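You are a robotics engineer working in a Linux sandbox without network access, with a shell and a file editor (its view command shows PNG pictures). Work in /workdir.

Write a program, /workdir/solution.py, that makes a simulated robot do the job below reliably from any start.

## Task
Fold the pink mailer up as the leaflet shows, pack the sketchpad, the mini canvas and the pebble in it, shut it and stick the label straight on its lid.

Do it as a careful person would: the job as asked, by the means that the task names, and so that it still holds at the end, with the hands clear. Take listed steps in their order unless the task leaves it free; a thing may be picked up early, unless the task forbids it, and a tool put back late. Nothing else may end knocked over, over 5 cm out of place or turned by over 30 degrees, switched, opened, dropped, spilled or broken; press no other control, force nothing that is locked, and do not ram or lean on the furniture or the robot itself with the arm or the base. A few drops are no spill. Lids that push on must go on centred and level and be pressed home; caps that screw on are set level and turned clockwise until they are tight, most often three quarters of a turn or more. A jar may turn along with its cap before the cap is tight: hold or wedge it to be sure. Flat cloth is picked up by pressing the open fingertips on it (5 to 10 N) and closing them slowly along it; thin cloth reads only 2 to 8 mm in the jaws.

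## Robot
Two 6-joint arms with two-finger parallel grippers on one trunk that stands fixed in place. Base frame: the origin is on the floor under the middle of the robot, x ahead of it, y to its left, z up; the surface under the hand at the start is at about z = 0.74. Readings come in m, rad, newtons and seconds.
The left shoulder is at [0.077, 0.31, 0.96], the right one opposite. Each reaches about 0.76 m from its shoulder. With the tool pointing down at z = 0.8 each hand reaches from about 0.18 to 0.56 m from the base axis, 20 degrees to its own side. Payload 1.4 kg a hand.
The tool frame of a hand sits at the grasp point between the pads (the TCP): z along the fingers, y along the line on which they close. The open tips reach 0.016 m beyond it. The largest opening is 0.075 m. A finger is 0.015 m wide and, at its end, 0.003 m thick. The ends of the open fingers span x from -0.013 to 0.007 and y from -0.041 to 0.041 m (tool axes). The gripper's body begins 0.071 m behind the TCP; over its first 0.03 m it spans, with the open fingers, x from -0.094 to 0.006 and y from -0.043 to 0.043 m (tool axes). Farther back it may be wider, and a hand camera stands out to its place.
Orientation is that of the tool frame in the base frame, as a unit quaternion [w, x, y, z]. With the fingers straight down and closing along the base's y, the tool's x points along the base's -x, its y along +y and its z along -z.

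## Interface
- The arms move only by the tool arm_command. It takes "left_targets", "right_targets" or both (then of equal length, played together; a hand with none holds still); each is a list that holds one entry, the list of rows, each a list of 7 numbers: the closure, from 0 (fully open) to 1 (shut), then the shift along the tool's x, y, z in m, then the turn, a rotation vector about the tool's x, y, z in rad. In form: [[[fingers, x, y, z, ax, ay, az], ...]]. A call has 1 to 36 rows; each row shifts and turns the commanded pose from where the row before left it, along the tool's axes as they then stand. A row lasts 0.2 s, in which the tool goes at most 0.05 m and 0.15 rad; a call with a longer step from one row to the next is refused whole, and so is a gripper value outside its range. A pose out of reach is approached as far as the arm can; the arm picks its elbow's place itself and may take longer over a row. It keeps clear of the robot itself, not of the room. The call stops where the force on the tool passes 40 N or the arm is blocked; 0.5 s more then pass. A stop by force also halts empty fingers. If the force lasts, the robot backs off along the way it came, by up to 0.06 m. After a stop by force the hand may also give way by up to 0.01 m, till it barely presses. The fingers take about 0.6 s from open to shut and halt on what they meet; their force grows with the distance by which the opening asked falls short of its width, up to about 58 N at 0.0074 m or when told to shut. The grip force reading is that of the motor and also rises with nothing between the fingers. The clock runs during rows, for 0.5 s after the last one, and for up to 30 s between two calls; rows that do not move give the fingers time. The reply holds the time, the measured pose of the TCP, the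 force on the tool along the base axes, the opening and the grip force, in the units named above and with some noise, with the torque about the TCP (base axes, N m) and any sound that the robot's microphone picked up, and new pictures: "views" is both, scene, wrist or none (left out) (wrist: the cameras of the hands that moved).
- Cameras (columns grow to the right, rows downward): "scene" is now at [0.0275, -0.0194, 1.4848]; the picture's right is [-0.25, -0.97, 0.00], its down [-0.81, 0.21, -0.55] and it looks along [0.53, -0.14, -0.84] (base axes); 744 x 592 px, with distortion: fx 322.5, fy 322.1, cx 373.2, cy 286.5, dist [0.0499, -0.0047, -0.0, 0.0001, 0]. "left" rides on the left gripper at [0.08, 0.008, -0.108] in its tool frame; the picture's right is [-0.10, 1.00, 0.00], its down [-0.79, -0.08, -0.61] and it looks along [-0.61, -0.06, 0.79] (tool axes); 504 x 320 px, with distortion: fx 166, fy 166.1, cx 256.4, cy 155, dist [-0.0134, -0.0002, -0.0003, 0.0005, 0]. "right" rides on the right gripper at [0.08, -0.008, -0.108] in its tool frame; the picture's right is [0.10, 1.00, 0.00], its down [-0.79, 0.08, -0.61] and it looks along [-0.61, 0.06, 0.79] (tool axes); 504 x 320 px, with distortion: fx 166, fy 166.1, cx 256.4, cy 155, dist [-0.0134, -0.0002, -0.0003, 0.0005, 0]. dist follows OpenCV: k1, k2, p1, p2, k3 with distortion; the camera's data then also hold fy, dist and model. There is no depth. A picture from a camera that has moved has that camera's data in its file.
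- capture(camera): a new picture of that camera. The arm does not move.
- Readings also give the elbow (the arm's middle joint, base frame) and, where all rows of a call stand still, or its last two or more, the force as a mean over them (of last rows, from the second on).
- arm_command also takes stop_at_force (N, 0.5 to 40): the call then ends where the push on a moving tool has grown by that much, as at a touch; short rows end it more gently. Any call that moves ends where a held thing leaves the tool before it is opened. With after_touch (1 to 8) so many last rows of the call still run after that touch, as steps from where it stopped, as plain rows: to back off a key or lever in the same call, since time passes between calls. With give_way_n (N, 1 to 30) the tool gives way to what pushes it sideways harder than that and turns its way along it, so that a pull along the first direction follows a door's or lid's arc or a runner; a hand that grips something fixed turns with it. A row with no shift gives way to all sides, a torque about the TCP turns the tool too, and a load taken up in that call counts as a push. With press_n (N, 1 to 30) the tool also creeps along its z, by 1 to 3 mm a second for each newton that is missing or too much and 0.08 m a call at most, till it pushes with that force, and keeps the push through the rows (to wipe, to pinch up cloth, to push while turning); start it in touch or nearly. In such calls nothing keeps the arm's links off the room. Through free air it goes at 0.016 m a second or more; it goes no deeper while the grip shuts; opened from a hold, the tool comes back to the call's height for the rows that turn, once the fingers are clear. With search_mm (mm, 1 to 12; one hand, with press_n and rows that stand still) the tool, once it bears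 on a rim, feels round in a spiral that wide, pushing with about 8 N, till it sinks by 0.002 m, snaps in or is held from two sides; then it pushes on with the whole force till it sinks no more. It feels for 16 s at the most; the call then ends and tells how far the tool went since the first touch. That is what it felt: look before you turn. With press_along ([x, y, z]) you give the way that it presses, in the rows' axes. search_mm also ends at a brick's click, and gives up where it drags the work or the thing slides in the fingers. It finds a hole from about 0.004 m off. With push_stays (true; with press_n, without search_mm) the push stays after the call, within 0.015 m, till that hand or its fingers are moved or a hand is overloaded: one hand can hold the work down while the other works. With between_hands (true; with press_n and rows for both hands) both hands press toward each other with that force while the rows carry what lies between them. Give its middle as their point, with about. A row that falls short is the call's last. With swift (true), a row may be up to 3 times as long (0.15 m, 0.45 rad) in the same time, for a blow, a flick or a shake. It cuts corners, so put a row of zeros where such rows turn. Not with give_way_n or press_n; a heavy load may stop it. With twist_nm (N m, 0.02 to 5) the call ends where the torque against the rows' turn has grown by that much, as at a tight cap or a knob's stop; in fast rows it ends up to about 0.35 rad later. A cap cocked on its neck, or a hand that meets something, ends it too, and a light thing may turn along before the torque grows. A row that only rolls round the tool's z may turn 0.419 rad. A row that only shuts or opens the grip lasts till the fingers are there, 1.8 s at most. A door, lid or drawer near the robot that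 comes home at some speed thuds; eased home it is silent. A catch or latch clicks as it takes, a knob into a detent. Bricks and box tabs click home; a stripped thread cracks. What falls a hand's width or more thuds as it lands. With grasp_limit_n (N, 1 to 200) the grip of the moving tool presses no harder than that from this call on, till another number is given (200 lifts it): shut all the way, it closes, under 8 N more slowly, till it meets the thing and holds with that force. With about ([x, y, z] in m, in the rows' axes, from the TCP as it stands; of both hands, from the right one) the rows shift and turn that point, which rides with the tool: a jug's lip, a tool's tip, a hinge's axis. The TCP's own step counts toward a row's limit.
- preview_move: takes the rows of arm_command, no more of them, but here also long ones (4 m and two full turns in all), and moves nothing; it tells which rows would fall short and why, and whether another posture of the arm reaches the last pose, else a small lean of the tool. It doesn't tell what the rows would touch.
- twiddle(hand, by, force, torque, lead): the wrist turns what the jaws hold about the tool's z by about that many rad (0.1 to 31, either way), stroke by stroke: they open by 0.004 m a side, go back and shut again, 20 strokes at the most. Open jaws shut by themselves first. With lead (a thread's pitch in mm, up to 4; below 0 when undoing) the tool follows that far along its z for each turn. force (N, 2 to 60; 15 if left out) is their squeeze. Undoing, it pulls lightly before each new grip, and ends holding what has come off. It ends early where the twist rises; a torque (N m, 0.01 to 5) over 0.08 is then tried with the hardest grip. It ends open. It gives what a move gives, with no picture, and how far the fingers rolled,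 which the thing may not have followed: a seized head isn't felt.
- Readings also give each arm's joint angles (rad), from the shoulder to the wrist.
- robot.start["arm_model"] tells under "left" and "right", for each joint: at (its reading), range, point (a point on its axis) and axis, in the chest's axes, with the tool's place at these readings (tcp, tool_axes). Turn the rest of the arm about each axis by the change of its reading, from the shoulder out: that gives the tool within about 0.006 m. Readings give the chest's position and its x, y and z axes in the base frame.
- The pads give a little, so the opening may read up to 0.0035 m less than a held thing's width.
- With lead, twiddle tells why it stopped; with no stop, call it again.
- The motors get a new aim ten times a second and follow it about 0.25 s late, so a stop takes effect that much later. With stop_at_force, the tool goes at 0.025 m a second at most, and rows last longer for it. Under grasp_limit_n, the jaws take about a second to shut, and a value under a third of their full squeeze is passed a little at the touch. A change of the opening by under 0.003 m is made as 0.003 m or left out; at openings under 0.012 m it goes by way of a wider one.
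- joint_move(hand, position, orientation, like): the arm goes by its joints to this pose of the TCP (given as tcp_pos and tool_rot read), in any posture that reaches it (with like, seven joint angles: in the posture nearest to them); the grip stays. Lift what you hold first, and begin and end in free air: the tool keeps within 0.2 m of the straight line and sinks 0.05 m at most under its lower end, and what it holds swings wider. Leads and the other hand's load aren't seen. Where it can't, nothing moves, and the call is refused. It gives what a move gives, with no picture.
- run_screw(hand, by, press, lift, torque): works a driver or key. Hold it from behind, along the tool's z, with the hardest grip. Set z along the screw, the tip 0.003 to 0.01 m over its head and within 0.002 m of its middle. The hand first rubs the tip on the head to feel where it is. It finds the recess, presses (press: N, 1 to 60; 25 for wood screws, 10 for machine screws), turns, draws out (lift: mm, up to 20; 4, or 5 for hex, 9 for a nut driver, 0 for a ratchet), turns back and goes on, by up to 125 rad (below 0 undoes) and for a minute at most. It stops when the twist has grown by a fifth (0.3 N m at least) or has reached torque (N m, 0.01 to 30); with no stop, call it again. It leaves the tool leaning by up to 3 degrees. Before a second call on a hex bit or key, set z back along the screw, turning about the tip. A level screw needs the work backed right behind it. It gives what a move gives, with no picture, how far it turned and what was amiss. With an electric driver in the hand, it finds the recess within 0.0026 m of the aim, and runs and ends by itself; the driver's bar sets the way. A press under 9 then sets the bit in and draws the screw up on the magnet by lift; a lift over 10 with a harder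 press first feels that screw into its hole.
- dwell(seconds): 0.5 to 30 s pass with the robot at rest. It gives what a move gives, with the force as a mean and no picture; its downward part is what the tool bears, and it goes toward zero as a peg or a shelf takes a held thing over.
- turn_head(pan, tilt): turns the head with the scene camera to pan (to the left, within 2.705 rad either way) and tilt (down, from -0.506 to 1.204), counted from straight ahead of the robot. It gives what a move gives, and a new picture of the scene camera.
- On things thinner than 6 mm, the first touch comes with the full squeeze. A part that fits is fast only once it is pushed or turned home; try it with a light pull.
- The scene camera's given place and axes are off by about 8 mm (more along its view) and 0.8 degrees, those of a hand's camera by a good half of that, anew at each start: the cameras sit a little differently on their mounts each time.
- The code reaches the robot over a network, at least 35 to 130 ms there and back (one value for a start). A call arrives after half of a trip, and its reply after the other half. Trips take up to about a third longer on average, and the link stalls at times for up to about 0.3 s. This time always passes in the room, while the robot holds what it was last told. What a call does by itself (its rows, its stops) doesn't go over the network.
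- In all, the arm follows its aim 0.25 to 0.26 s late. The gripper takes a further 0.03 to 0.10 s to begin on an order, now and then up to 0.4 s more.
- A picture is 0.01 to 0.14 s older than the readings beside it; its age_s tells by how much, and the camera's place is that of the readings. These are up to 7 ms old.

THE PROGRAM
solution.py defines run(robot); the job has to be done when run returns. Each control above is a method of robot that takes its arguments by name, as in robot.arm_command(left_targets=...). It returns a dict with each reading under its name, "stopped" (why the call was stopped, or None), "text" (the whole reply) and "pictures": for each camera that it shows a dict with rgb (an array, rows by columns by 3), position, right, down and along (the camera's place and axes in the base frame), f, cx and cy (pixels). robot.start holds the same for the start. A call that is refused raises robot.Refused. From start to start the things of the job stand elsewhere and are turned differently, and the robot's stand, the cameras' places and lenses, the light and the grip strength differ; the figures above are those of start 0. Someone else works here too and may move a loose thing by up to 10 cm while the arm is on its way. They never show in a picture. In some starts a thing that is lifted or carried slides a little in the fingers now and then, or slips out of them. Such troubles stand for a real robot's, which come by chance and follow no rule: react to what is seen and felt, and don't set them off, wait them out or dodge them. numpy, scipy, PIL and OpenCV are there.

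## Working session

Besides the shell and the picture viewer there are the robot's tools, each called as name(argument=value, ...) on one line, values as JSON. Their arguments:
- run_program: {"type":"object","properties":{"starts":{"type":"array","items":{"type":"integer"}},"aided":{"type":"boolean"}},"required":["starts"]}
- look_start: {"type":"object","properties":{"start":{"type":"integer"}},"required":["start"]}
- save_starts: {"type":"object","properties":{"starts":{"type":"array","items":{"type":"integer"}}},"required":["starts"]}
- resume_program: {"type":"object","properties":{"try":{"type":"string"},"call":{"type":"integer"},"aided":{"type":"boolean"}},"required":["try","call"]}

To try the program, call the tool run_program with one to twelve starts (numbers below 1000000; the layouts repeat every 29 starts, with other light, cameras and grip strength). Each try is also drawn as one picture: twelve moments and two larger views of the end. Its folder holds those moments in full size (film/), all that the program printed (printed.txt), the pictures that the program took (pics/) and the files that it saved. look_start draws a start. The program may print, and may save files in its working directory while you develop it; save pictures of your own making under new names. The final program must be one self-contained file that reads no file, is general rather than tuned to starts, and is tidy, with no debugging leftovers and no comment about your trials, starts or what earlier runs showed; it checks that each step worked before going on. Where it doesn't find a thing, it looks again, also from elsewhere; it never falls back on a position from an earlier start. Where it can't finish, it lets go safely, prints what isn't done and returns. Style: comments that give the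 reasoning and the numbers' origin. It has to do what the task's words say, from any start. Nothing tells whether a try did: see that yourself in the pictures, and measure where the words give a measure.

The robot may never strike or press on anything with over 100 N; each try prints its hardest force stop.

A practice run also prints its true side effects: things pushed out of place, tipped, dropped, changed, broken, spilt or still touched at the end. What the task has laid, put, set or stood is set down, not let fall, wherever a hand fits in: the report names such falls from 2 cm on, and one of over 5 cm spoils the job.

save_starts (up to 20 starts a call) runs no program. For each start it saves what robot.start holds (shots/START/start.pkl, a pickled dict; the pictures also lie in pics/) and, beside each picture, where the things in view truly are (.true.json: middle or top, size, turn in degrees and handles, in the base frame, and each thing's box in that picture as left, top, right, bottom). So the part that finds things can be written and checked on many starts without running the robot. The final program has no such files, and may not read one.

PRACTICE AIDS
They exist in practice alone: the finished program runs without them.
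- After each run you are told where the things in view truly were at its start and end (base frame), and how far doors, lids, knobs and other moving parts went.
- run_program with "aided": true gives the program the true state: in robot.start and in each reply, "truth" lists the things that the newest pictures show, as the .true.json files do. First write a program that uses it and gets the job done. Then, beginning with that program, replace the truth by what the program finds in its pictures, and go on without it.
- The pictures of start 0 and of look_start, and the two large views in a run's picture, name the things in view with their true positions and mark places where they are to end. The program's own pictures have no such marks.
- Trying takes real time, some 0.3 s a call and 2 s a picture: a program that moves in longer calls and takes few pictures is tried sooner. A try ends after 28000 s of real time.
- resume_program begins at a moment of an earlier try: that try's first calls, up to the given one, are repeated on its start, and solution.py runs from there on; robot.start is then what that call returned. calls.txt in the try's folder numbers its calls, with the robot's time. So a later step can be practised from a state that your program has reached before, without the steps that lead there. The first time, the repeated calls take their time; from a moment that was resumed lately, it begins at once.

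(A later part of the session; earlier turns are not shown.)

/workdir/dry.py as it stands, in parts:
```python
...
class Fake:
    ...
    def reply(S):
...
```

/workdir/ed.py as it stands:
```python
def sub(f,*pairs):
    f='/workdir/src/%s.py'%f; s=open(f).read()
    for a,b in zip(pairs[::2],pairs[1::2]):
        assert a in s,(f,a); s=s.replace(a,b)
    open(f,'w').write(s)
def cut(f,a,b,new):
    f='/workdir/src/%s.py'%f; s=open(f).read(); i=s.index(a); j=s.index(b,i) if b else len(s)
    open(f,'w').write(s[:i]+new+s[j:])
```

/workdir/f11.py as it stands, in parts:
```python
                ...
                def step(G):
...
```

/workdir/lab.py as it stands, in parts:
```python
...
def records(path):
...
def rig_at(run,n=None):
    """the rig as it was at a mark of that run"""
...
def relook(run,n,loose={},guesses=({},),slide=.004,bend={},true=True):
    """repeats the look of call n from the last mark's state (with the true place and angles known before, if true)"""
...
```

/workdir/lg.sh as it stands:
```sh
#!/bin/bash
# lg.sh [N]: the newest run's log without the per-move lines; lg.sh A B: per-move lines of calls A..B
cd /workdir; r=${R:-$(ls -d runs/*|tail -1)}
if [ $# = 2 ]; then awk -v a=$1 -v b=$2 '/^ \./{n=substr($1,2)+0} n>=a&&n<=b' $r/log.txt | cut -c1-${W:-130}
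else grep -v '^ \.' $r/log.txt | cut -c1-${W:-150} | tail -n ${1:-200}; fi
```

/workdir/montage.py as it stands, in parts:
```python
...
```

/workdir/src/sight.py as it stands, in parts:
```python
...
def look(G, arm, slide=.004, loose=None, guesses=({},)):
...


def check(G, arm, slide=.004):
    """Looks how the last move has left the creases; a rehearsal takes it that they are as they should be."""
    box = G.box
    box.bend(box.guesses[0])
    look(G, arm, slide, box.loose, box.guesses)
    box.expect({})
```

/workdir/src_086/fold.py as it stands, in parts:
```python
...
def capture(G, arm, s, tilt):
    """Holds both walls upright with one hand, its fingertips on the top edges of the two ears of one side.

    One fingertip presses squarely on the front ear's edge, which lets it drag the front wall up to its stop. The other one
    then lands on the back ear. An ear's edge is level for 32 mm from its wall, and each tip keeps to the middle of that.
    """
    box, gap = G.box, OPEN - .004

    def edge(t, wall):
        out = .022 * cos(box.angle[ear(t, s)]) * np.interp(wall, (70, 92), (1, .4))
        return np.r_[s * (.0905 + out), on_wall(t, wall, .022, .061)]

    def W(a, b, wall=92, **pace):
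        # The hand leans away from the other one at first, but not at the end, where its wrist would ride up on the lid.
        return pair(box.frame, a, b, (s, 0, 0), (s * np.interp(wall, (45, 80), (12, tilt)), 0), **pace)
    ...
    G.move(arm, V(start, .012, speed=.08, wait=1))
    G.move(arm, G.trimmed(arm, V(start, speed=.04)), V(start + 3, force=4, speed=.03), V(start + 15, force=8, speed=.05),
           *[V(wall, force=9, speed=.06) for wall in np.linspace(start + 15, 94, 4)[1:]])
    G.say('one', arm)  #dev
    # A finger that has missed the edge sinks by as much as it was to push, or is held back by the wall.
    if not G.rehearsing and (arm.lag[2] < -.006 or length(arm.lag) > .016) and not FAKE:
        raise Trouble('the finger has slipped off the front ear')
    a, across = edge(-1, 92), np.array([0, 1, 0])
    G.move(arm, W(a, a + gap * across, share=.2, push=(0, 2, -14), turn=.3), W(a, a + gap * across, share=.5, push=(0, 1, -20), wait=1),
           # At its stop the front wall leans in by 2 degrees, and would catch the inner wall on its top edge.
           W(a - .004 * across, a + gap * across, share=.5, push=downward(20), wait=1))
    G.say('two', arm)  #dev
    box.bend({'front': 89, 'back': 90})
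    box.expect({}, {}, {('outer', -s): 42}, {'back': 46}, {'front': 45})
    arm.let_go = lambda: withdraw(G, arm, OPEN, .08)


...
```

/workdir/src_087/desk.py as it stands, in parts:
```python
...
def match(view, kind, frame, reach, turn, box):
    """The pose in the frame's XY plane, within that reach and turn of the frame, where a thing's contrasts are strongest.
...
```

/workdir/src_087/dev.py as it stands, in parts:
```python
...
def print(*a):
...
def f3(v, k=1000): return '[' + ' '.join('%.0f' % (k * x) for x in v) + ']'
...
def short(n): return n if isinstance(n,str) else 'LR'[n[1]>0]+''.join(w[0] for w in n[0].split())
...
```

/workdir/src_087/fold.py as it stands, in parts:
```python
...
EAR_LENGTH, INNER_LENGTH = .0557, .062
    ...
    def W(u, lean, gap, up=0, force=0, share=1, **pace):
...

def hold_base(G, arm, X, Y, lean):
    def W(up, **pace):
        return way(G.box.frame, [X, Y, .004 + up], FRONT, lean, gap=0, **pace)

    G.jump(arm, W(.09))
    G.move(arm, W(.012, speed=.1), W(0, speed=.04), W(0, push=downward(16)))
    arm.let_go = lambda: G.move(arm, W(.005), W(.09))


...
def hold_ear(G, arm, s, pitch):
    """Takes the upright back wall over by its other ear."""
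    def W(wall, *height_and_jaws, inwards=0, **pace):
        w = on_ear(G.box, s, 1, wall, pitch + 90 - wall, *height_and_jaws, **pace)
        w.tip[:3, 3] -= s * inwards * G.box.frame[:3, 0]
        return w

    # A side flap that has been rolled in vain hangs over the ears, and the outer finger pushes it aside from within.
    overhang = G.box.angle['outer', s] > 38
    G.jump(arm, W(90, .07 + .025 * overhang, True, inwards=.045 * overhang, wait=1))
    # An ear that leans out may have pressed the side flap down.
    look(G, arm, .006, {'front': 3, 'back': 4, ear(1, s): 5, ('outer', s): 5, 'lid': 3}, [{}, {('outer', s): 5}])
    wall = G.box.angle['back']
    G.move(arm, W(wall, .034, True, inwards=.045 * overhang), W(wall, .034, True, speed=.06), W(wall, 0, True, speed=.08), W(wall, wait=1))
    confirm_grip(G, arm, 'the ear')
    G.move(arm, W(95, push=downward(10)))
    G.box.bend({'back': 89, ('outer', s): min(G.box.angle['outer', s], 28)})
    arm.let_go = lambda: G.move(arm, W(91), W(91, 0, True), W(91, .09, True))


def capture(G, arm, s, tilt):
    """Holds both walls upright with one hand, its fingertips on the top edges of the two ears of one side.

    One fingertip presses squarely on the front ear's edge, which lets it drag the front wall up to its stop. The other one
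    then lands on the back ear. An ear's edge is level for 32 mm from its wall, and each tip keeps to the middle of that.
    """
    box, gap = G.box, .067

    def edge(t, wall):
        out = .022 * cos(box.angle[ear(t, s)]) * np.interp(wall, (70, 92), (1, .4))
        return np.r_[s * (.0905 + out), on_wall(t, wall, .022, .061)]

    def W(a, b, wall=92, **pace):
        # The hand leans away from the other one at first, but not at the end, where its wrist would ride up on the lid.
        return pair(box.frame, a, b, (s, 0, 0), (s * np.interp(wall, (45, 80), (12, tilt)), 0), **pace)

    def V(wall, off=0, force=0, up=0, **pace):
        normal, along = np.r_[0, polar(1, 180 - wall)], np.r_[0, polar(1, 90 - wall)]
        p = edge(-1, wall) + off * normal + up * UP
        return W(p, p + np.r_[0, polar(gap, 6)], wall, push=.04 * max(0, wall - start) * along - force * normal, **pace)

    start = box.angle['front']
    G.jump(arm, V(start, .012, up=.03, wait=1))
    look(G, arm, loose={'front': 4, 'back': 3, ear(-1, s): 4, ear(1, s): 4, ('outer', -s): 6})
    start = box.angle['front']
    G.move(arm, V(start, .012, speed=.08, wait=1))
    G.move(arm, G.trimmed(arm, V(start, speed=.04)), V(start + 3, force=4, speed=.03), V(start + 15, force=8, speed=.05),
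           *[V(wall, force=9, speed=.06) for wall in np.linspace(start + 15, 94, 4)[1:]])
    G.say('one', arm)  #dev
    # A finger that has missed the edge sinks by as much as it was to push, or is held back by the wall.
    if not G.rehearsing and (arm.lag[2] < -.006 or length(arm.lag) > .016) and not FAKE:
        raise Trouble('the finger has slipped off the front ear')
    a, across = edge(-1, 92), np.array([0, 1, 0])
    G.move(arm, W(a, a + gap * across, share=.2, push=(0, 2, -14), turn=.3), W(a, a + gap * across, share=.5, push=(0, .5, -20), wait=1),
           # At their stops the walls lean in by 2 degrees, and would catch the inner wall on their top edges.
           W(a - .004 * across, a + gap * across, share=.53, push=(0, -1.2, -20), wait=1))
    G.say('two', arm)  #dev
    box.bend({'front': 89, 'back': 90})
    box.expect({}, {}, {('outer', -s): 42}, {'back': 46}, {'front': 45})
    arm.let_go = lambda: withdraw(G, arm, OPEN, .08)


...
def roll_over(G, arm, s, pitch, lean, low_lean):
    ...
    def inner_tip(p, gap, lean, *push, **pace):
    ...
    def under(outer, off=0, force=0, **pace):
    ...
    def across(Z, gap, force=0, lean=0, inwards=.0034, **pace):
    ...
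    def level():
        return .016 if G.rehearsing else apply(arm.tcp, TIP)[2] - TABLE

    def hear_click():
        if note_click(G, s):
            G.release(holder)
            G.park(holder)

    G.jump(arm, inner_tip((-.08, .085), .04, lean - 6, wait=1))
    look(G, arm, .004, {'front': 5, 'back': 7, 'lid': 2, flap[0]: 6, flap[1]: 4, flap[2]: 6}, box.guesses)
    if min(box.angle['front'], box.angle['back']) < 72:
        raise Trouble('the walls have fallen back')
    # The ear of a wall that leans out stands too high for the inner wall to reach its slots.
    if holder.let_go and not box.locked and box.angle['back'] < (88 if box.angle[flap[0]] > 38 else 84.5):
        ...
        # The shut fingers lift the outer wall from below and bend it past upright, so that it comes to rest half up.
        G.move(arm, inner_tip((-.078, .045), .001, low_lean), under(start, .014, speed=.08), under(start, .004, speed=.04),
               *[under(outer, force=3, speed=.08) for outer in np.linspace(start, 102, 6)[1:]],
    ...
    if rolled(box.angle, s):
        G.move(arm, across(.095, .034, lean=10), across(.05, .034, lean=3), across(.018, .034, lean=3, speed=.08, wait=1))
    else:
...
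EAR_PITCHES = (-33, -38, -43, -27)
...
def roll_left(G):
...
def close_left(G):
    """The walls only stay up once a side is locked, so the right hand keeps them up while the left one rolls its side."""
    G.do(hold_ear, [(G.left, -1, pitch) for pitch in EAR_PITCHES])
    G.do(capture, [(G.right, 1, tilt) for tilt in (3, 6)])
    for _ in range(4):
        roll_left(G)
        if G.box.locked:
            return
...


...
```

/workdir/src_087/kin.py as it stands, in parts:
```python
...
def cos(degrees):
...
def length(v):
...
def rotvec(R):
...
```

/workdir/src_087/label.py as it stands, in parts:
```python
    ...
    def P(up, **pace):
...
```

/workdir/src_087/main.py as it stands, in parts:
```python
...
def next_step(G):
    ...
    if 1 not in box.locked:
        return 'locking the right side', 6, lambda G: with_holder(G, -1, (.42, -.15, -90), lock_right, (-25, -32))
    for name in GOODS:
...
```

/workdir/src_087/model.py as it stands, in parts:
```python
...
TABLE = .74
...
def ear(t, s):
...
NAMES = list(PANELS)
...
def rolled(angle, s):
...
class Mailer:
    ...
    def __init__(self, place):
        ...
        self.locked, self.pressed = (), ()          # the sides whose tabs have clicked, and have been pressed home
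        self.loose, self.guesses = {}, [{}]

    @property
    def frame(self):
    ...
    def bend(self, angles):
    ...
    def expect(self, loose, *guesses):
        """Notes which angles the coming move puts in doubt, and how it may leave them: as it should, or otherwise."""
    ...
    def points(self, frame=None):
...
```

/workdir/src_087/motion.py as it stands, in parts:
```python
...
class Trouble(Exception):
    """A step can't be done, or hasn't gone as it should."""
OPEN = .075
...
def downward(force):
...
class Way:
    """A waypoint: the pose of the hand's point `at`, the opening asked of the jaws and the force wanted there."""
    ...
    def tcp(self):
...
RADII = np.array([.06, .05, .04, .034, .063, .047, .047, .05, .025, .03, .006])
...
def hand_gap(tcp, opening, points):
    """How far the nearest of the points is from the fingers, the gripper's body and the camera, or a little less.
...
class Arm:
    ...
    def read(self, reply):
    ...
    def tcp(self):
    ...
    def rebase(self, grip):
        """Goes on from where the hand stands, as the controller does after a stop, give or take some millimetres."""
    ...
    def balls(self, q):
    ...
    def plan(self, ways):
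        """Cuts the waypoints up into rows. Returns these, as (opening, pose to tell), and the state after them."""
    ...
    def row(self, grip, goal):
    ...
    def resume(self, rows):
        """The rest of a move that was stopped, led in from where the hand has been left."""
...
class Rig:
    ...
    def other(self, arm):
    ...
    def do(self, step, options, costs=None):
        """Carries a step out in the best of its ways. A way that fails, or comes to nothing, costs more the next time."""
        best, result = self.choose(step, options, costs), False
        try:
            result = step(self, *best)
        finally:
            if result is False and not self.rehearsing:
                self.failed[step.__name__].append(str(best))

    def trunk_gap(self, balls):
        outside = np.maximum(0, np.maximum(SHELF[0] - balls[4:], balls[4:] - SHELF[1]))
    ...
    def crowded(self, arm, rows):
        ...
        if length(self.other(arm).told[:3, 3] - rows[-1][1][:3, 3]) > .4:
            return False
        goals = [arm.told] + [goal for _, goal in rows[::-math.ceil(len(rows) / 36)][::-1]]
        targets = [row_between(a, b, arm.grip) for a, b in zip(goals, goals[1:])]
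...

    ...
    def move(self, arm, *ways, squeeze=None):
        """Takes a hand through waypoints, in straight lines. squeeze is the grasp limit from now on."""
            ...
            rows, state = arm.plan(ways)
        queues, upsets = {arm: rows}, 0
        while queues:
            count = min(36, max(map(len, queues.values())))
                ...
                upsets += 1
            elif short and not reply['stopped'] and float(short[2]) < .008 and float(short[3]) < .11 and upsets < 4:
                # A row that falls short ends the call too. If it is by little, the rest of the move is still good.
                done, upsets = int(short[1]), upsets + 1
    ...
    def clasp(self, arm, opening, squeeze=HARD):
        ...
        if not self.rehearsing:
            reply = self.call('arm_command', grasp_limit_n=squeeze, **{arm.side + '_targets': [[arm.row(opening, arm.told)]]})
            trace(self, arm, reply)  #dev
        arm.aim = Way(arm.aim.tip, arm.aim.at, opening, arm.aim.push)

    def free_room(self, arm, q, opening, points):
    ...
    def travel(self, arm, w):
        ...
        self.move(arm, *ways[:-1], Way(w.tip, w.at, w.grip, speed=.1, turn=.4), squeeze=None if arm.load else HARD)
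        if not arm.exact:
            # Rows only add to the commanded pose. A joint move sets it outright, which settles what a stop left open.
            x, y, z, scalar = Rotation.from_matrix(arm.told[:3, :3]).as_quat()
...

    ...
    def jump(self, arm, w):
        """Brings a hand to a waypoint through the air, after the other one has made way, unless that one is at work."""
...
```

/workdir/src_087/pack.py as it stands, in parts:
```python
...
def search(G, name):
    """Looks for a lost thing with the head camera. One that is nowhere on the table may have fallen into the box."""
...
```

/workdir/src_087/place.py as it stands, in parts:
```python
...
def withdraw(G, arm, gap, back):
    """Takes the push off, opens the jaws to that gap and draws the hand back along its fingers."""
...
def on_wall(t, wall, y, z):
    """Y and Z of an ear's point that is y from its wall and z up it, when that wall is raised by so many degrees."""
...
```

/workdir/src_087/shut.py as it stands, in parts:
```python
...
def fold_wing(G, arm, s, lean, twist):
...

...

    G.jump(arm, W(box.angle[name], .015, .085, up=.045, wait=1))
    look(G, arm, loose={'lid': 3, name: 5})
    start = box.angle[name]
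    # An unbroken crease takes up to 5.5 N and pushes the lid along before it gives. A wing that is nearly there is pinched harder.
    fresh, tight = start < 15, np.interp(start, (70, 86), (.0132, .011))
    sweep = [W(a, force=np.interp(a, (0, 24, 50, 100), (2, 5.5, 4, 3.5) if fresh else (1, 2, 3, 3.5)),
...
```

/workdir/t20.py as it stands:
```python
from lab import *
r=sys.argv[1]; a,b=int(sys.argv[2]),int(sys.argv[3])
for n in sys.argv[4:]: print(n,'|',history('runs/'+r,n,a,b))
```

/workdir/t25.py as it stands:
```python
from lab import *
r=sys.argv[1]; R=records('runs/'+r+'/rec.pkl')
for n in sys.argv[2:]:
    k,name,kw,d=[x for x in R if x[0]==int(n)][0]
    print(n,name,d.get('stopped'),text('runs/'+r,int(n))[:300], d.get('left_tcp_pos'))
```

```bash
cd /workdir && R=runs/087_start60 W=150 ./lg.sh 280 306 | sed 's/stops so.*//' | cut -c1-140; python3 t20.py 087_start60 285 320 "back wall" "front wall" "right back ear" "lid"
```

```text
 .282 l [-91 21 38] e [-0 -2 1] [-0 0 -0] F [-0 -2 0] g2.0/50 
 .284 l [-89 17 36] e [1 -3 2] [-1 0 -1] F [1 4 11] g2.0/50 
> capture R 1 3 ease 0.57 the mailer 
 .286 r [92 -18 129] e [-0 1 1] [0 0 0] F [0 0 -1] g31.6/0 
 .288 r [94 -99 96] e [2 -3 -2] [-1 -1 -0] F [1 -1 0] g66.8/0 
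look289 r  197/35 dm[1 2 -0] d[5 -2 2] h[0 1 0]0.5 front=43(44) back=91(92) Lo=18(20) Rfe=87(89) Rbe=88
 .291 r [93 -100 66] e [1 -2 -1] [-0 -0 -0] F [-1 -0 -0] g66.8/0 
 .293 r [88 -31 61] e [-3 2 0] [0 0 0] F [0 -3 7] g66.8/0 
one Li=12 Lt=56 Rfe=96 dm[0 -2 1] 
 .296 r [87 -2 61] e [-4 -0 -1] [-0 1 0] F [-1 4 20] g70.8/0 
two Li=12 Lt=56 Rfe=95 dm[0 -2 1] 
> roll_side L -1 -25 36 16 ease 0.36 other things 
 .299 l [-93 -27 108] e [-2 1 -3] [0 0 -0] F [2 3 -1] g32.4/0 
 .301 l [-174 -15 86] e [-1 0 1] [0 -0 -0] F [0 -0 -0] g40.4/0 
look302 l  321/69 dm[-2 -2 -0] d[-1 -4 1] h[-0 0 -1]0.1 front=88(89) back=78(78) lid=-1 Lo=20(20) Lt=50(56) Li=18(12) Rfe=87(95)
 .304 r [84 -3 61] e [-4 1 -1] [-0 1 0] F [-1 4 18] g67.8/0 
 .306 l [-156 -13 46] e [-3 2 -4] [-0 0 0] F [1 3 -1] g0.0/35 
back wall | 286:92 301:78 304:77
front wall | 288:44 299:89 317:79 319:41
right back ear | 285:90 308:92 310:89
lid | 286:-1
```

```bash
cd /workdir && ls runs/087_start60/pics | awk -F_ '$1>=292 && $1<=304' | tr '\n' ' '; python3 - <<'E'
import cv2,glob,numpy as np
fs=[f for f in sorted(glob.glob('/workdir/runs/087_start60/pics/*.png'))]
import re
print(len(fs), fs[-3:])
E
grep -n "capture" runs/087_start60/calls.txt | awk -F: '$1>=285 && $1<=305' | tr '\n' ';'; sed -n '/^def _say/,/^def /p' src/dev.py | cut -c1-220
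```

```text
293_scene.json 293_scene.png 295_right.json 295_right.png 296_right.json 296_right.png 299_right.json 299_right.png 304_right.json 304_right.png 93 ['/workdir/runs/087_start60/pics/483_scene.png', '/workdir/runs/087_start60/pics/485_right.png', '/workdir/runs/087_start60/pics/486_right.png']
289:289 685.7 s capture;294:294 690.5 s capture;297:297 692.5 s capture;302:302 698.6 s capture;def _say(G,txt,*arms):
    if G.rehearsing or FAKE or not SAY or not G.robot.tr: return
    o={}
    for a in arms:
        G.robot.capture(camera=a.side); ta=true_angles(G); o.update({short(n):round(ta[n]) for n in G.robot.fresh if abs(ta[n]-G.box.angle[n])>4})
    m=G.robot.tr['pink mailer']; print(txt,' '.join('%s=%s'%kv for kv in sorted(o.items())),'dm'+f3((true_place(G)-G.box.place)*[1,1,.001]),'tilt %d'%m['tilt'] if m['tilt']>1 else '')
Rig.say=_say
_G=[]; _MK=open('marks.pkl','wb')
class Stop(Exception): pass
def _mark(G,name,tries=None,lost=None):
```

```bash
cd /workdir && ls runs/087_start60/pics | awk -F_ '$1>=270 && $1<=304' | grep png | tr '\n' ' '; ls runs/087_start60/film | head -20 | tr '\n' ' '
```

```text
279_right.png 283_right.png 293_scene.png 295_right.png 296_right.png 299_right.png 304_right.png 00_0s.png 01_30s.png 02_76s.png 03_119s.png 04_170s.png 05_236s.png 06_408s.png 07_557s.png 08_700s.png 09_785s.png 10_910s.png 11_982s.png 
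```

View /workdir/runs/087_start60/look302.jpg

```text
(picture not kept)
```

```bash
cd /workdir && python3 - <<'E'
import cv2,numpy as np
a=cv2.imread('runs/087_start60/film/08_700s.png'); print(a.shape)
b=cv2.imread('runs/087_start60/look302.jpg')
c=cv2.resize(b[20:260,0:300],None,fx=2.6,fy=2.6,interpolation=cv2.INTER_CUBIC)
h=624; a=cv2.resize(a,None,fx=h/a.shape[0],fy=h/a.shape[0])
cv2.imwrite('m1.png',np.hstack([a[:h],c[:h]]))
E
```

```text
(400, 640, 3)
```

View /workdir/m1.png

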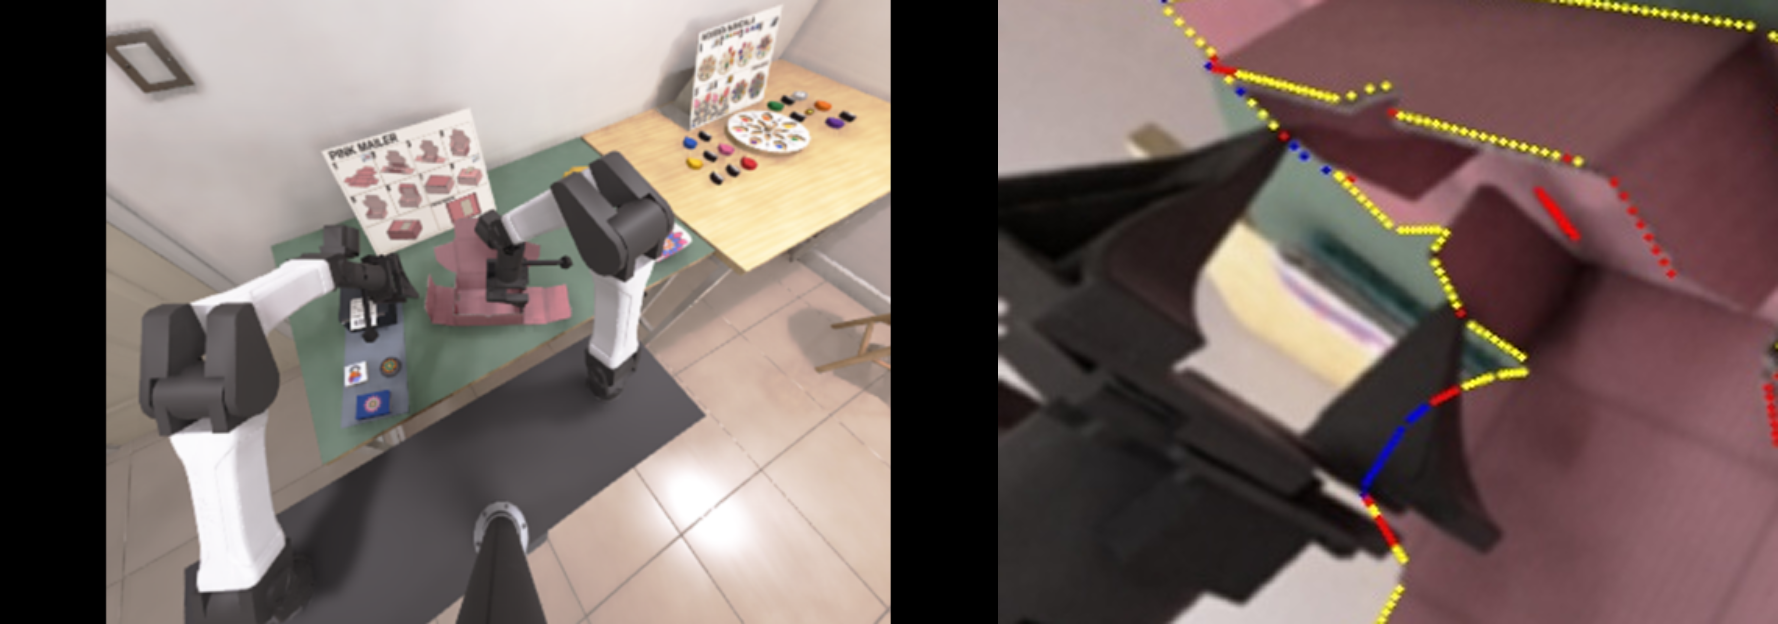

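```bash
cd /workdir && cat > an19.py <<'E'
from lab import *
rows=[]
for r in sorted(glob.glob('runs/08[2-9]_start*')+glob.glob('runs/09*_start*')):
    L=open(r+'/log.txt').read().split('\n')
    ks=[i for i,l in enumerate(L) if l.startswith('two ')][:1]
    for k in ks:
        n2=int([l for l in L[k-4:k] if l.startswith(' .')][-1][2:].split()[0]); nl=[int(re.match(r'look(\d+)',l)[1]) for l in L[k:] if re.match(r'look\d',l)][0]
        ch=[l for l in L[:k] if l.startswith('> capture')][-1]
        G=rig_at(r,n2); tr={}
        for n,_,_,d in records(r+'/rec.pkl'):
            if n>nl: break
            for t in d.get('truth') or []: tr[t['name']]=t
            if n==n2: G.right.read(d); e=re.search(r'e (\[.*?\] \[.*?\])',[l for l in L[k-4:k] if l.startswith(' .')][-1])[1]
            if n==n2+1: m=tr['pink mailer']; G.box.place=np.array([*m['centre'][:2],m['yaw']])
        G.box.angle=dict.fromkeys(NAMES,0.); G.box.bend({'back':92,'front':90})
        a=G.right; B=a.balls(a.q+a.offsets)+a.shift; P=G.box.points(); P=P[P[:,2]>TABLE+.08]
        g=np.sqrt(cdist(B,P,'sqeuclidean').min(axis=1))-RADII
        rows.append((tr['pink mailer back wall']['now'],r[5:8],r[14:],'f%.0f'%tr['pink mailer front wall']['now'],f3(g[1:8]),'hand %.0f'%(1000*hand_gap(a.tcp,.07,P)),e,'yaw %.0f'%G.box.place[2],ch[10:]))
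for x in sorted(rows): print('b%.1f'%x[0],*x[1:])
E
python3 an19.py | cut -c1-150
```

```text
b39.5 082 32 f35 [194 128 22 40 39 46 49] hand 29 [13 -31 -18] [-7 -3 -1] yaw -129 R 1 3 ease 0.65 the other arm 
b78.3 086 60 f92 [208 138 -13 40 13 13 10] hand 6 [-1 9 -0] [2 1 1] yaw -126 R 1 3 ease 0.91 the mailer 
b78.5 087 60 f89 [210 139 -18 39 13 14 13] hand 7 [-4 -0 -1] [-0 1 0] yaw -118 R 1 3 ease 0.57 the mailer 
b84.1 082 35 f92 [210 139 -18 38 6 7 5] hand 2 [-5 4 0] [0 1 0] yaw -125 R 1 6 ease 0.53 the other arm 
b84.8 086 64 f92 [196 128 -12 34 7 8 7] hand 4 [-2 1 -1] [-1 1 0] yaw -132 R 1 3 ease 0.37 the other arm 
b85.3 087 73 f90 [213 141 -16 39 9 11 10] hand 8 [-3 -3 0] [-1 1 0] yaw -126 R 1 6 ease 0.18 the other arm 
b85.9 086 73 f92 [211 139 -14 39 8 9 7] hand 5 [-3 0 0] [0 1 0] yaw -132 R 1 6 ease 0.33 the other arm 
b86.0 082 36 f92 [204 134 -9 38 7 9 8] hand 4 [-3 -1 -1] [-1 1 0] yaw -124 R 1 6 ease 0.68 the other arm 
b86.0 082 44 f91 [210 138 -17 38 7 9 7] hand 4 [-2 0 -0] [-0 1 0] yaw -129 R 1 6 ease 0.28 the other arm 
b86.0 086 39 f92 [208 137 -15 37 6 7 5] hand 4 [-4 3 -1] [1 1 0] yaw -116 R 1 6 ease 0.57 the other arm 
b86.3 082 45 f92 [197 129 -14 35 7 7 6] hand 4 [-1 3 -1] [1 1 0] yaw -124 R 1 3 ease 0.23 the mailer 
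b86.3 087 65 f90 [204 134 -6 39 10 11 10] hand 6 [-1 0 -2] [-1 0 -0] yaw -125 R 1 6 ease 0.55 the other arm 
b86.6 082 37 f92 [189 122 -5 33 5 6 5] hand 4 [-2 3 -2] [0 1 0] yaw -133 R 1 3 ease 0.79 the mailer 
b87.6 086 47 f89 [189 123 2 35 7 8 8] hand 7 [-1 -0 0] [-1 -0 0] yaw -136 R 1 3 
b87.8 086 46 f92 [198 129 -11 34 6 7 6] hand 4 [-3 1 -2] [0 1 0] yaw -131 R 1 3 ease 0.50 the mailer 
b88.2 082 43 f92 [195 127 -13 35 6 7 7] hand 5 [-3 1 -1] [-0 1 0] yaw -123 R 1 3 ease 0.62 the other arm 
b88.2 086 30 f91 [194 126 -8 33 5 7 6] hand 4 [-1 1 -2] [-0 1 0] yaw -131 R 1 3 ease 0.53 the trunk 
b88.2 086 40 f92 [203 133 -6 37 6 7 5] hand 2 [-3 2 -1] [-0 1 0] yaw -132 R 1 6 ease 0.76 the other arm 
b88.5 087 39 f89 [198 129 -8 35 7 9 9] hand 7 [-2 -1 -1] [-1 1 0] yaw -138 R 1 3 ease 0.28 the other arm 
b88.7 082 29 f92 [194 126 -5 34 7 8 8] hand 6 [-1 1 -2] [-1 0 0] yaw -132 R 1 3 ease 0.96 the other arm 
b88.7 087 62 f92 [204 134 -14 36 7 9 8] hand 6 [-4 1 -3] [-0 1 0] yaw -123 R 1 6 ease 0.24 the mailer 
b88.8 086 62 f40 [203 133 -16 35 4 6 5] hand 6 [-4 3 -1] [-0 1 0] yaw -124 R 1 6 ease 0.10 the mailer 
b88.9 086 41 f92 [192 124 -9 32 3 5 5] hand 3 [-1 0 -2] [-1 0 0] yaw -128 R 1 3 ease 0.88 the other arm 
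b89.1 087 63 f92 [181 116 -1 30 3 5 4] hand 3 [-2 -1 -2] [-1 0 0] yaw -131 R 1 3 
b89.2 082 34 f90 [182 116 -0 31 4 6 5] hand 3 [2 -2 -2] [-1 -0 1] yaw -135 R 1 3 
b89.8 087 30 f85 [196 127 -6 34 8 11 12] hand 9 [-1 -10 -2] [-3 1 0] yaw -136 R 1 3 ease 0.62 the other arm 
b89.8 087 61 f87 [194 126 -4 34 7 9 10] hand 10 [-3 -4 -1] [-2 1 0] yaw -138 R 1 3 ease 0.64 the other arm 
b90.2 087 58 f45 [197 129 4 39 19 24 27] hand 16 [4 -22 -3] [-6 -0 -0] yaw -130 R 1 3 ease 0.91 the other arm 
b92.3 082 31 f39 [196 128 -5 36 9 12 12] hand 10 [3 -5 -1] [-2 -1 0] yaw -136 R 1 3 
b92.3 082 38 f44 [187 120 -5 30 6 8 8] hand 8 [1 -5 -4] [-1 0 0] yaw -135 R 1 3 ease 0.73 the other arm 
b92.3 086 42 f90 [193 125 -7 33 4 7 7] hand 4 [-0 -2 -0] [-2 0 0] yaw -139 R 1 3 ease 0.47 the other arm 
b92.3 086 48 f90 [194 126 -6 33 7 9 8] hand 6 [-0 -0 -3] [-1 0 0] yaw -137 R 1 3 
b92.3 087 42 f42 [194 126 -3 35 7 11 12] hand 8 [-0 -9 0] [-3 0 -0] yaw -139 R 1 3 ease 0.45 the other arm 
b92.3 087 48 f84 [196 127 -3 35 8 10 10] hand 9 [-2 -3 -1] [-1 1 0] yaw -137 R 1 3 ease 0.54 the trunk 
```

```bash
cd /workdir && cat > t29.py <<'E'
from lab import *
r='runs/'+sys.argv[1]
print([(k,name,re.search('heard:.*',d['text'])[0]) for k,name,kw,d in records(r+'/rec.pkl') if 'heard' in d.get('text','')])
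E
python3 t29.py 087_start61; python3 t20.py 087_start61 280 400 "right wall top" | cut -c1-300; R=runs/087_start61 W=130 ./lg.sh 290 316 | sed 's/stops so.*//'; cat > t30.py <<'E'
from lab import *
for g in ({'front':45},{'front':45,ear(-1,1):72},{}):
    relook('runs/087_start42',216,{'front': 5, 'back': 7, 'lid': 2, ('outer',-1): 6, ('top',-1): 4, ('inner',-1): 6},[g],bend={'front':89,ear(-1,1):86})
E
python3 t30.py; tail -3 /tmp/lab/log.txt
```

```text
[(218, 'arm_command', 'heard: click, click')]
right wall top | 280:36 291:23 293:66 294:80 295:108 299:102 302:104 304:67 306:58 317:99 321:72 328:80 334:95
 .291 r [164 3 55] e [11 18 5] [4 -3 -1] F [0 2 -1] g2.0/58 
 .295 r [80 -12 25] e [19 3 5] [1 -4 -1] F [8 -2 17] g33.5/6 
 .297 r [81 -11 27] e [19 4 1] [1 -4 -2] F [5 1 1] g33.1/2 
 .299 r [121 -9 38] e [31 6 15] [1 -9 1] F [8 -5 16] g2.3/58 
shut Ri=-3 Ro=0 Rt=102 dm[14 27 3] 
 .302 r [98 -14 40] e [9 1 2] [0 -2 -0] F [3 0 1] g22.2/4 
 .304 r [92 -15 82] e [2 0 -1] [-0 -0 0] F [1 0 0] g22.2/2 
 .306 r [93 -18 117] e [-6 -3 -2] [-1 2 1] F [0 0 -0] g40.2/0 
look307 r  302/64 dm[2 0 -0] d[7 17 1] h[1 0 1]0.2 Ro=21 Rt=52(58) Ri=13(8)
== locking the right side | call 307 t 663 real 1328 [431 -121 -89]
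> hold_there -25 (0.431 -0.121 -89.4) 
 .309 l [-83 -32 42] e [-11 -1 -4] [-1 2 1] F [-3 1 6] g9.0/58 
> roll_side R 1 -30 44 44 
 .311 r [165 -20 80] e [-8 -5 -5] [-2 2 1] F [1 0 1] g40.2/0 
look313 r  290/75 dm[1 0 -1] d[-2 -4 -0] h[0 0 -0]0.1 front=87(87) back=90 lid=-2 Ro=21(21) Rt=53(58) Ri=14(8)
 .315 r [154 -14 50] e [1 1 -0] [0 -0 -0] F [1 -0 -1] g0.0/44 
look216 l BAD 109/97 dm[0 0 0] d[-2 -1 -0] h[-1 -1 -2]0.1 front=89(42) back=92 lid=-1 Lo=19(19) Lt=48(48) Li=11(11) Rfe=86(71)
   0.5 s
look216 l BAD 108/93 dm[0 0 0] d[-2 -0 -0] h[-1 -1 -1]0.2 front=89(42) back=92 lid=-1 Lo=19(19) Lt=48(48) Li=11(11) Rfe=86(71)
   0.5 s
look216 l BAD 88/188 dm[0 0 0] d[-2 -3 0] h[0 0 -0]0.1 front=89(42) back=92 lid=-1 Lo=19(19) Lt=48(48) Li=11(11) Rfe=86(71)
   0.4 s
```

View /workdir/runs/087_start42/look216.jpg

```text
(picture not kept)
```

```bash
cd /workdir && cat > e.py <<'E'
from ed import *
sub('motion',
"""            result = step(self, *best)
        finally:
            if result is False and not self.rehearsing:
                self.failed[step.__name__].append(str(best))
""","""            result = step(self, *best)
        finally:
            if result is False and not self.rehearsing:
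                self.failed[step.__name__].append(str(best))
        return result is not False
""",
'''Carries a step out in the best of its ways. A way that fails, or comes to nothing, costs more the next time."""''',
'''Carries a step out in the best of its ways, and tells if it came to anything. A way that fails costs more next time."""''',
"""        queues, upsets = {arm: rows}, 0
""","""        queues, upsets, last, other = {arm: rows}, 0, ways[-1], self.other(arm)
""",
"""            upset = re.search(rf'row (\\d+)(.*left the tool| .{self.other(arm).side} hand.: the force)', reply['stopped'] or '')
""","""            upset = re.search(rf'row (\\d+)(.*left the tool| .{other.side} hand.: the force)', reply['stopped'] or '')
            blocked = re.search(r'row (\\d+).*blocked', reply['stopped'] or '')
""",
"""            elif short and not reply['stopped'] and float(short[2]) < .008 and float(short[3]) < .11 and upsets < 4:
""","""            elif blocked and last.push.any() and len(queues.get(arm, [])) - int(blocked[1]) <= last.wait + 1 and upsets < 2:
                # The lead that makes a push is now and then taken for a blocked arm. A weaker push is better than none.
                arm.rebase(arm.grip)
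                last, upsets = Way(last.tip, last.at, last.grip, .75 * last.push, wait=1), upsets + 1
                rows, state = arm.plan([last])
                queues = {arm: rows, other: other.resume([(other.grip, other.told)])}
            elif short and not reply['stopped'] and float(short[2]) < (.015 if arm.let_go else .008) and float(short[3]) < .11 and upsets < 4:
""",
"""[[arm.row(opening, arm.told)]]})
""","""[[arm.row(opening, arm.told)]]})
            # Even a row that stands still may be found out of reach, and the controller then leans the hand by 3 degrees.
            arm.exact = arm.exact and not (reply['stopped'] or 'out of reach' in reply['text'])
""",
"""        if not arm.exact:
""","""        if not arm.exact or length(rotvec(arm.tcp[:3, :3].T @ w.tip[:3, :3])) > .035:
""")
sub('model',
"""        self.loose, self.guesses = {}, [{}]
""","""        self.sags = self.silent_rolls = 0           # how often held walls have sagged, and a side has stayed up with no click
        self.loose, self.guesses = {}, [{}]
""")
sub('fold',
"""def hold_base(""",'''def flap_end(box, s):
    """How far inwards of the outer wall's crease the inner wall ends."""
    outer, top, inner = np.cumsum([box.angle[part, s] for part in ('outer', 'top', 'inner')])
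    return -.0632 * cos(outer) - .0068 * cos(top) - INNER_LENGTH * cos(inner)


def hold_base(''',
"""    overhang = G.box.angle['outer', s] > 38
""","""    overhang = flap_end(G.box, s) > -.035
""",
"def capture(G, arm, s, tilt):","def capture(G, arm, s, tilt, y):",
"""An ear's edge is level for 32 mm from its wall, and each tip keeps to the middle of that.
""","""An ear's edge is level for 32 mm from its wall; y is how far along it the first tip lands.
""",
"box, gap = G.box, .067","box, gap = G.box, OPEN - .004",
"out = .022 * cos(box.angle[ear(t, s)])","out = y * cos(box.angle[ear(t, s)])",
"on_wall(t, wall, .022, .061)","on_wall(t, wall, y, .061)",
"""    look(G, arm, loose={'front': 4, 'back': 3, ear(-1, s): 4, ear(1, s): 4, ('outer', -s): 6})
    start = box.angle['front']
""","""    # A finger that has slipped off an ear before has bent it outwards.
    look(G, arm, .006, {'front': 5, 'back': 3, ear(-1, s): 6, ear(1, s): 4, ('outer', -s): 6}, [{}, {ear(-1, s): 72}])
    start, arm.let_go = box.angle['front'], lambda: withdraw(G, arm, OPEN, .08)
""",
"""        raise Trouble('the finger has slipped off the front ear')
""","""        return False
""",
"push=(0, .5, -20), wait=1),","push=(0, 1, -20), wait=1),",
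"""share=.53, push=(0, -1.2, -20), wait=1))
    G.say('two', arm)  #dev
""","""share=.53, push=downward(20), wait=1))
    G.say('two', arm)  #dev
    # A good hold ends within 4 mm. Beyond that, the front wall is drawing the finger down its ear.
    if not G.rehearsing and arm.lag @ box.frame[:3, 1] < -.0065 and not FAKE:
        return False
""",
"""{'back': 46}, {'front': 45})
    arm.let_go = lambda: withdraw(G, arm, OPEN, .08)
""",'''{'back': 46}, {'front': 45}, {'front': 45, 'back': 46})


def sagging(box):
    """Whether the hand that holds the walls had better take them anew."""
    return not (box.locked or rolled(box.angle, -1)) and min(box.angle['front'], box.angle['back']) < (81 if box.sags < 3 else 72)
''',
"""    G.jump(arm, inner_tip((-.08, .085), .04, lean - 6, wait=1))
    look(G, arm, .004, {'front': 5, 'back': 7, 'lid': 2, flap[0]: 6, flap[1]: 4, flap[2]: 6}, box.guesses)
    if min(box.angle['front'], box.angle['back']) < 72:
        raise Trouble('the walls have fallen back')
""","""    def outside():
        return min(-.079, flap_end(box, s) - .014)

    G.jump(arm, inner_tip((outside(), .085), .04, lean - 6, wait=1))
    look(G, arm, .004, {'front': 5, 'back': 7, 'lid': 2, ear(-1, -s): 4, flap[0]: 6, flap[1]: 4, flap[2]: 6}, box.guesses)
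    if box.angle['back'] < 68:
        raise Trouble('the walls have fallen back')
    if sagging(box):
        return
""",
"G.move(arm, inner_tip((-.078, .045), .001, low_lean), under(","G.move(arm, inner_tip((outside(), .045), .001, low_lean), under(",
"G.move(arm, across(.095, .034, lean=10), across(.05,","G.move(arm, across(.095, .034, lean=10, wait=2), across(.05,",
"""        box.expect({})


def press_ridge""","""        box.expect({})
    # Tabs may also slip home unheard. A wall that stays up through four such tries has nowhere else to be.
    box.silent_rolls = (box.silent_rolls + 1) * (upright and rolled(box.angle, s) and s not in box.locked)
    if box.silent_rolls == 4:
        G.heard += 'click'
        hear_click()


def press_ridge""",
"""    G.do(hold_ear, [(G.left, -1, pitch) for pitch in EAR_PITCHES])
    G.do(capture, [(G.right, 1, tilt) for tilt in (3, 6)])
    for _ in range(4):
        roll_left(G)
""","""    for attempt in range(5):
        if attempt == 0 or sagging(G.box):
            # Where the back wall has sagged, its fingertip was too near the end of the level edge.
            y = .025 if attempt and G.box.angle['back'] < 81 else .02
            G.box.sags += attempt > 0
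            G.do(hold_ear, [(G.left, -1, pitch) for pitch in EAR_PITCHES])
            if not any(G.do(capture, [(G.right, 1, tilt, y) for tilt in (3, 6)]) for _ in range(3)):
                raise Trouble('the finger slips off the front ear')
        roll_left(G)
""")
sub('main',"return 'locking the right side', 6,","return 'locking the right side', 9,")
sub('shut',
"""    G.jump(arm, W(box.angle[name], .015, .085, up=.045, wait=1))
    look(G, arm, loose={'lid': 3, name: 5})
    start = box.angle[name]
""","""    # A wing that hasn't stayed in may have been missed altogether, so the sweep then begins right behind the lid again.
    start = box.angle[name] * (box.angle[name] > 70)
    G.jump(arm, W(start, .015, .085, up=.045, wait=1))
    look(G, arm, .004, {'lid': 3, name: 5}, [{}, {name: 0}] if box.angle[name] > 15 else [{}])
    start = min(start, box.angle[name])
""",
"fresh, tight = start < 15, np.interp(start, (70, 86), (.0132, .011))","fresh, tight = box.angle[name] < 15, np.interp(box.angle[name], (70, 86), (.0132, .011))")
E
python3 e.py; grep -n "G.do(" src/*.py | grep "return\|and G.do" | cut -c1-170; R=runs/087_start48 W=130 ./lg.sh 446 458 | sed 's/stops so.*//'
```

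```text
src/label.py:151:            return G.do(lay, options)
src/pack.py:145:        return pick(G, G.left, name, turn, pitch, 0) and G.do(lay_down, places)
 .448 r [91 -30 122] e [2 -3 2] [0 -0 -1] F [-0 0 -1] g34.8/0 
 .449 r [260 -254 228] e [1 -1 -2] [0 0 -0] F [-0 -1 -1] g34.8/0 
 .451 l [-89 -27 111] e [1 0 1] [0 -0 0] F [-1 -0 -0] g44.9/0 
look452 l  216/38 dm[6 -9 -1] d[5 -5 -0] h[0 0 1]0.3 lid=2(-0) Lw=88(89)
 .453 l [-92 -25 45] e [-2 2 -1] [0 0 0] F [1 1 2] g8.8/58 
 .454 l [-91 -27 45] e [-1 -0 -1] [0 0 -0] F [-0 0 3] g8.8/58 
 .455 l [-134 -2 47] e [29 -33 1] [-6 -6 -4] F [5 -5 -0] g8.8/58 
 .456 l [-100 -27 45] e [39 -13 -1] [-2 -8 -3] F [6 -1 2] g8.8/58 
> fold_wing R 1 40 12 
 .457 r [168 72 163] e [1 -0 -1] [0 -0 -0] F [-1 -2 0] g61.6/0 
look458 r BAD 89/48 dm[6 -7 -0] d[-6 19 -2] h[-1 0 -0]0.3 lid=2(-0) Rw=-1(-1)
folding the wings: the mailer is not as it was thought to be
== looking round | call 458 t 982 real 1789 [354 -144 -106]
```

```bash
cd /workdir && grep -n "SLACK" -B1 -A0 runs/087_start{30,48}/log.txt | cut -c1-170; sed -n '/^def slide/,/^def drag/p' src/place.py | head -3 >/dev/null; cat > t31.py <<'E'
from lab import *
G=rig_at('runs/087_start48',447)
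print(G.box.place, G.left.hold, G.right.hold)
im=np.full((700,900,3),255,np.uint8); px=lambda P:np.round(np.c_[450-np.asarray(P)[:,1]*800,700-np.asarray(P)[:,0]*800]).astype(np.int32)
cv2.polylines(im,[px(G.desk.outline)],True,(0,0,0),1)
for n,c in G.desk.clouds.items():
    for p in px(c): cv2.circle(im,tuple(p.tolist()),1,(0,0,255),-1)
    cv2.putText(im,n,tuple(px(c).mean(0).astype(int).tolist()),0,.5,(0,0,0))
for p in px(G.box.points()): cv2.circle(im,tuple(p.tolist()),1,(255,0,0),-1)
cv2.imwrite('m1.png',im)
E
python3 t31.py; grep -A3 "^== folding the wings | call 446" runs/087_start48/log.txt | cut -c1-150
```

```text
runs/087_start30/log.txt-507-== folding the tuck flap | call 510 t 1067 real 1956 [382 -107 -126]
runs/087_start30/log.txt:508:> hold_there -28 (0.44 -0.18 -80) ease -0.32 the trunk SLACK
--
runs/087_start48/log.txt-446-== folding the wings | call 446 t 934 real 1707 [392 -167 -72]
runs/087_start48/log.txt:447:> hold_there -35 (0.385 -0.1 -103) ease -0.11 the trunk SLACK
[  0.39  -0.17 -72.34] None (1, -35)
== folding the wings | call 446 t 934 real 1707 [392 -167 -72]
> hold_there -35 (0.385 -0.1 -103) ease -0.11 the trunk SLACK
 .448 r [91 -30 122] e [2 -3 2] [0 -0 -1] F [-0 0 -1] g34.8/0 
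 .449 r [260 -254 228] e [1 -1 -2] [0 0 -0] F [-0 -1 -1] g34.8/0 /workdir/t31.py:8: RuntimeWarning: Mean of empty slice.
  cv2.putText(im,n,tuple(px(c).mean(0).astype(int).tolist()),0,.5,(0,0,0))
numpy/_core/_methods.py:136: RuntimeWarning: invalid value encountered in divide
  ret = um.true_divide(
/workdir/t31.py:8: RuntimeWarning: invalid value encountered in cast
  cv2.putText(im,n,tuple(px(c).mean(0).astype(int).tolist()),0,.5,(0,0,0))
Traceback (most recent call last):
  File "/workdir/t31.py", line 8, in <module>
    cv2.putText(im,n,tuple(px(c).mean(0).astype(int).tolist()),0,.5,(0,0,0))
    ~~~~~~~~~~~^^^^^^^^^^^^^^^^^^^^^^^^^^^^^^^^^^^^^^^^^^^^^^^^^^^^^^^^^^^^^
cv2.error: OpenCV(4.12.0) :-1: error: (-5:Bad argument) in function 'putText'
> Overload resolution failed:
>  - Can't parse 'org'. Sequence item with index 0 has a wrong type
>  - Can't parse 'org'. Sequence item with index 0 has a wrong type
```

View /workdir/m1.png

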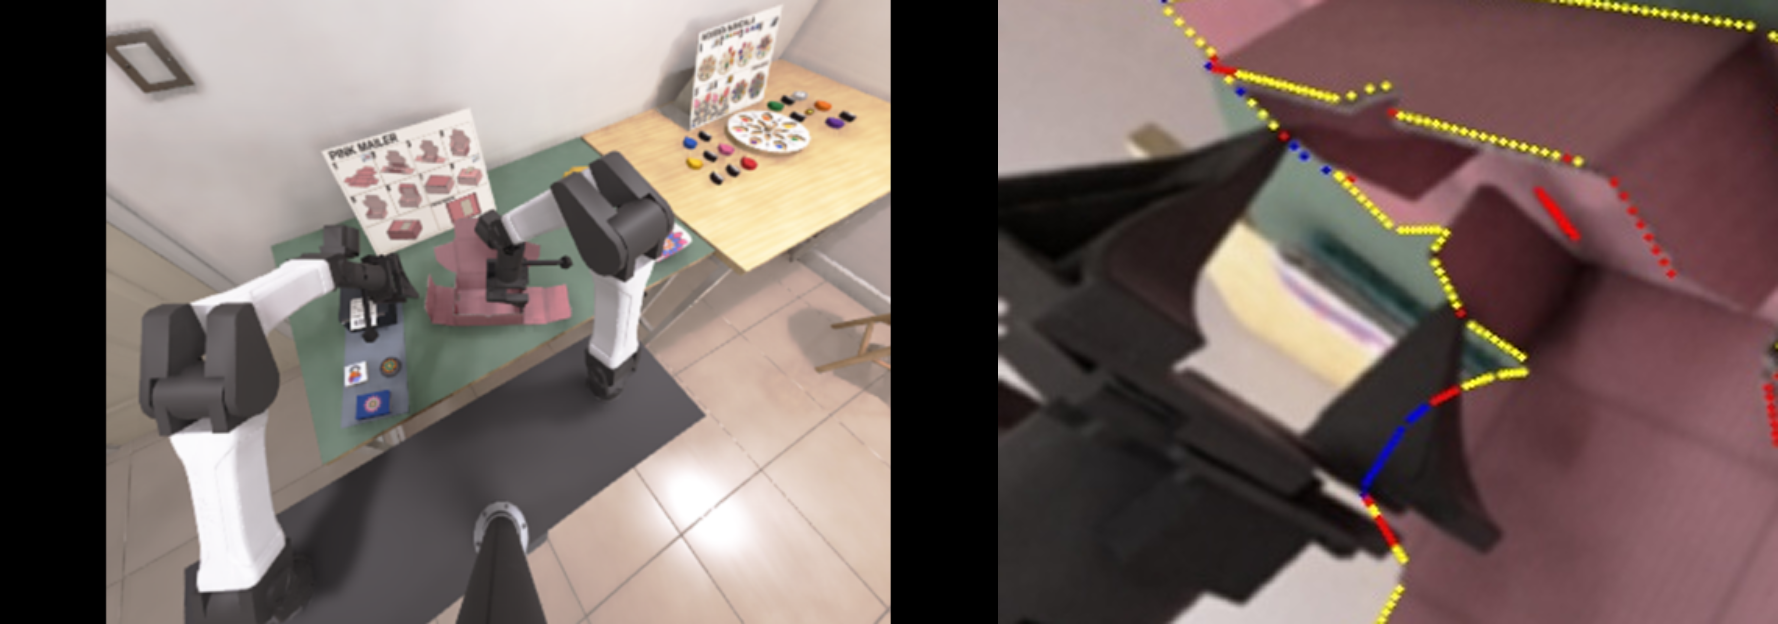

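```bash
cd /workdir && sed -i 's/^for n,c in G.desk.clouds.items():/for n,c in [x for x in G.desk.clouds.items() if len(x[1])]:/' t31.py && sed -i "s/^cv2.imwrite.*/for p in px(G.box.points(on_table(.385,-.1,-103))): cv2.circle(im,tuple(p.tolist()),1,(0,160,0),-1)\ncv2.imwrite('m1.png',im[100:600,100:800])/" t31.py && python3 t31.py; python3 t25.py 087_start48 455 456 | cut -c1-250; python3 - <<'E'
import sys; sys.argv=['x']
from lab import *
for n,_,_,d in records('runs/087_start48/rec.pkl'):
    for t in d.get('truth') or []:
        if t['name']=='pink mailer' and 445<=n<=470: print(n,t['centre'],t['yaw'],t['tilt'])
    if n in(454,455,456): print(n,d['left_joint angles'],d['left_tcp_pos'],d['left_force'])
E
```

```text
[  0.39  -0.17 -72.34] None (1, -35)
455 arm_command None left joints allow a turn about the tool's z of: [2.618, -1.396] [0.3448, -0.0331, 0.7993]
456 arm_command None left joints allow a turn about the tool's z of: [2.793, -1.396] [0.3447, -0.0296, 0.7973]
445 [0.392, -0.163, 0.741] -72.0 0
446 [0.392, -0.163, 0.741] -72.0 0
447 [0.392, -0.163, 0.741] -72.0 0
448 [0.391, -0.163, 0.741] -72.0 0
449 [0.391, -0.163, 0.741] -72.0 0
450 [0.391, -0.163, 0.741] -72.0 0
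451 [0.391, -0.163, 0.741] -72.0 0
452 [0.391, -0.163, 0.741] -72.0 0
453 [0.391, -0.163, 0.741] -72.0 0
454 [0.391, -0.163, 0.741] -72.0 0
454 [1.07, 0.834, 0.0, 1.401, 0.775, 2.122, 1.379] [0.3293, -0.0868, 0.7965] [0.4, 0.3, 2.6]
455 [0.346, -0.139, 0.758] -107.0 9
455 [0.866, 0.515, 0.0, 2.016, 0.049, 1.73, 0.614] [0.3448, -0.0331, 0.7993] [-3.5, -6.8, -0.3]
456 [0.348, -0.137, 0.759] -106.0 10
456 [0.857, 0.517, 0.0, 2.018, 0.058, 1.719, 0.613] [0.3447, -0.0296, 0.7973] [-2.8, -5.8, 2.0]
457 [0.348, -0.137, 0.759] -106.0 10
458 [0.348, -0.137, 0.759] -106.0 10
459 [0.348, -0.137, 0.759] -106.0 10
460 [0.348, -0.138, 0.744] -106.0 1
461 [0.348, -0.138, 0.744] -106.0 1
462 [0.348, -0.138, 0.744] -106.0 1
463 [0.348, -0.138, 0.744] -106.0 1
464 [0.348, -0.138, 0.744] -106.0 1
465 [0.348, -0.138, 0.744] -106.0 1
466 [0.348, -0.138, 0.744] -106.0 1
467 [0.348, -0.138, 0.744] -106.0 1
468 [0.348, -0.138, 0.744] -106.0 1
469 [0.348, -0.138, 0.744] -106.0 1
470 [0.348, -0.138, 0.744] -106.0 1
```

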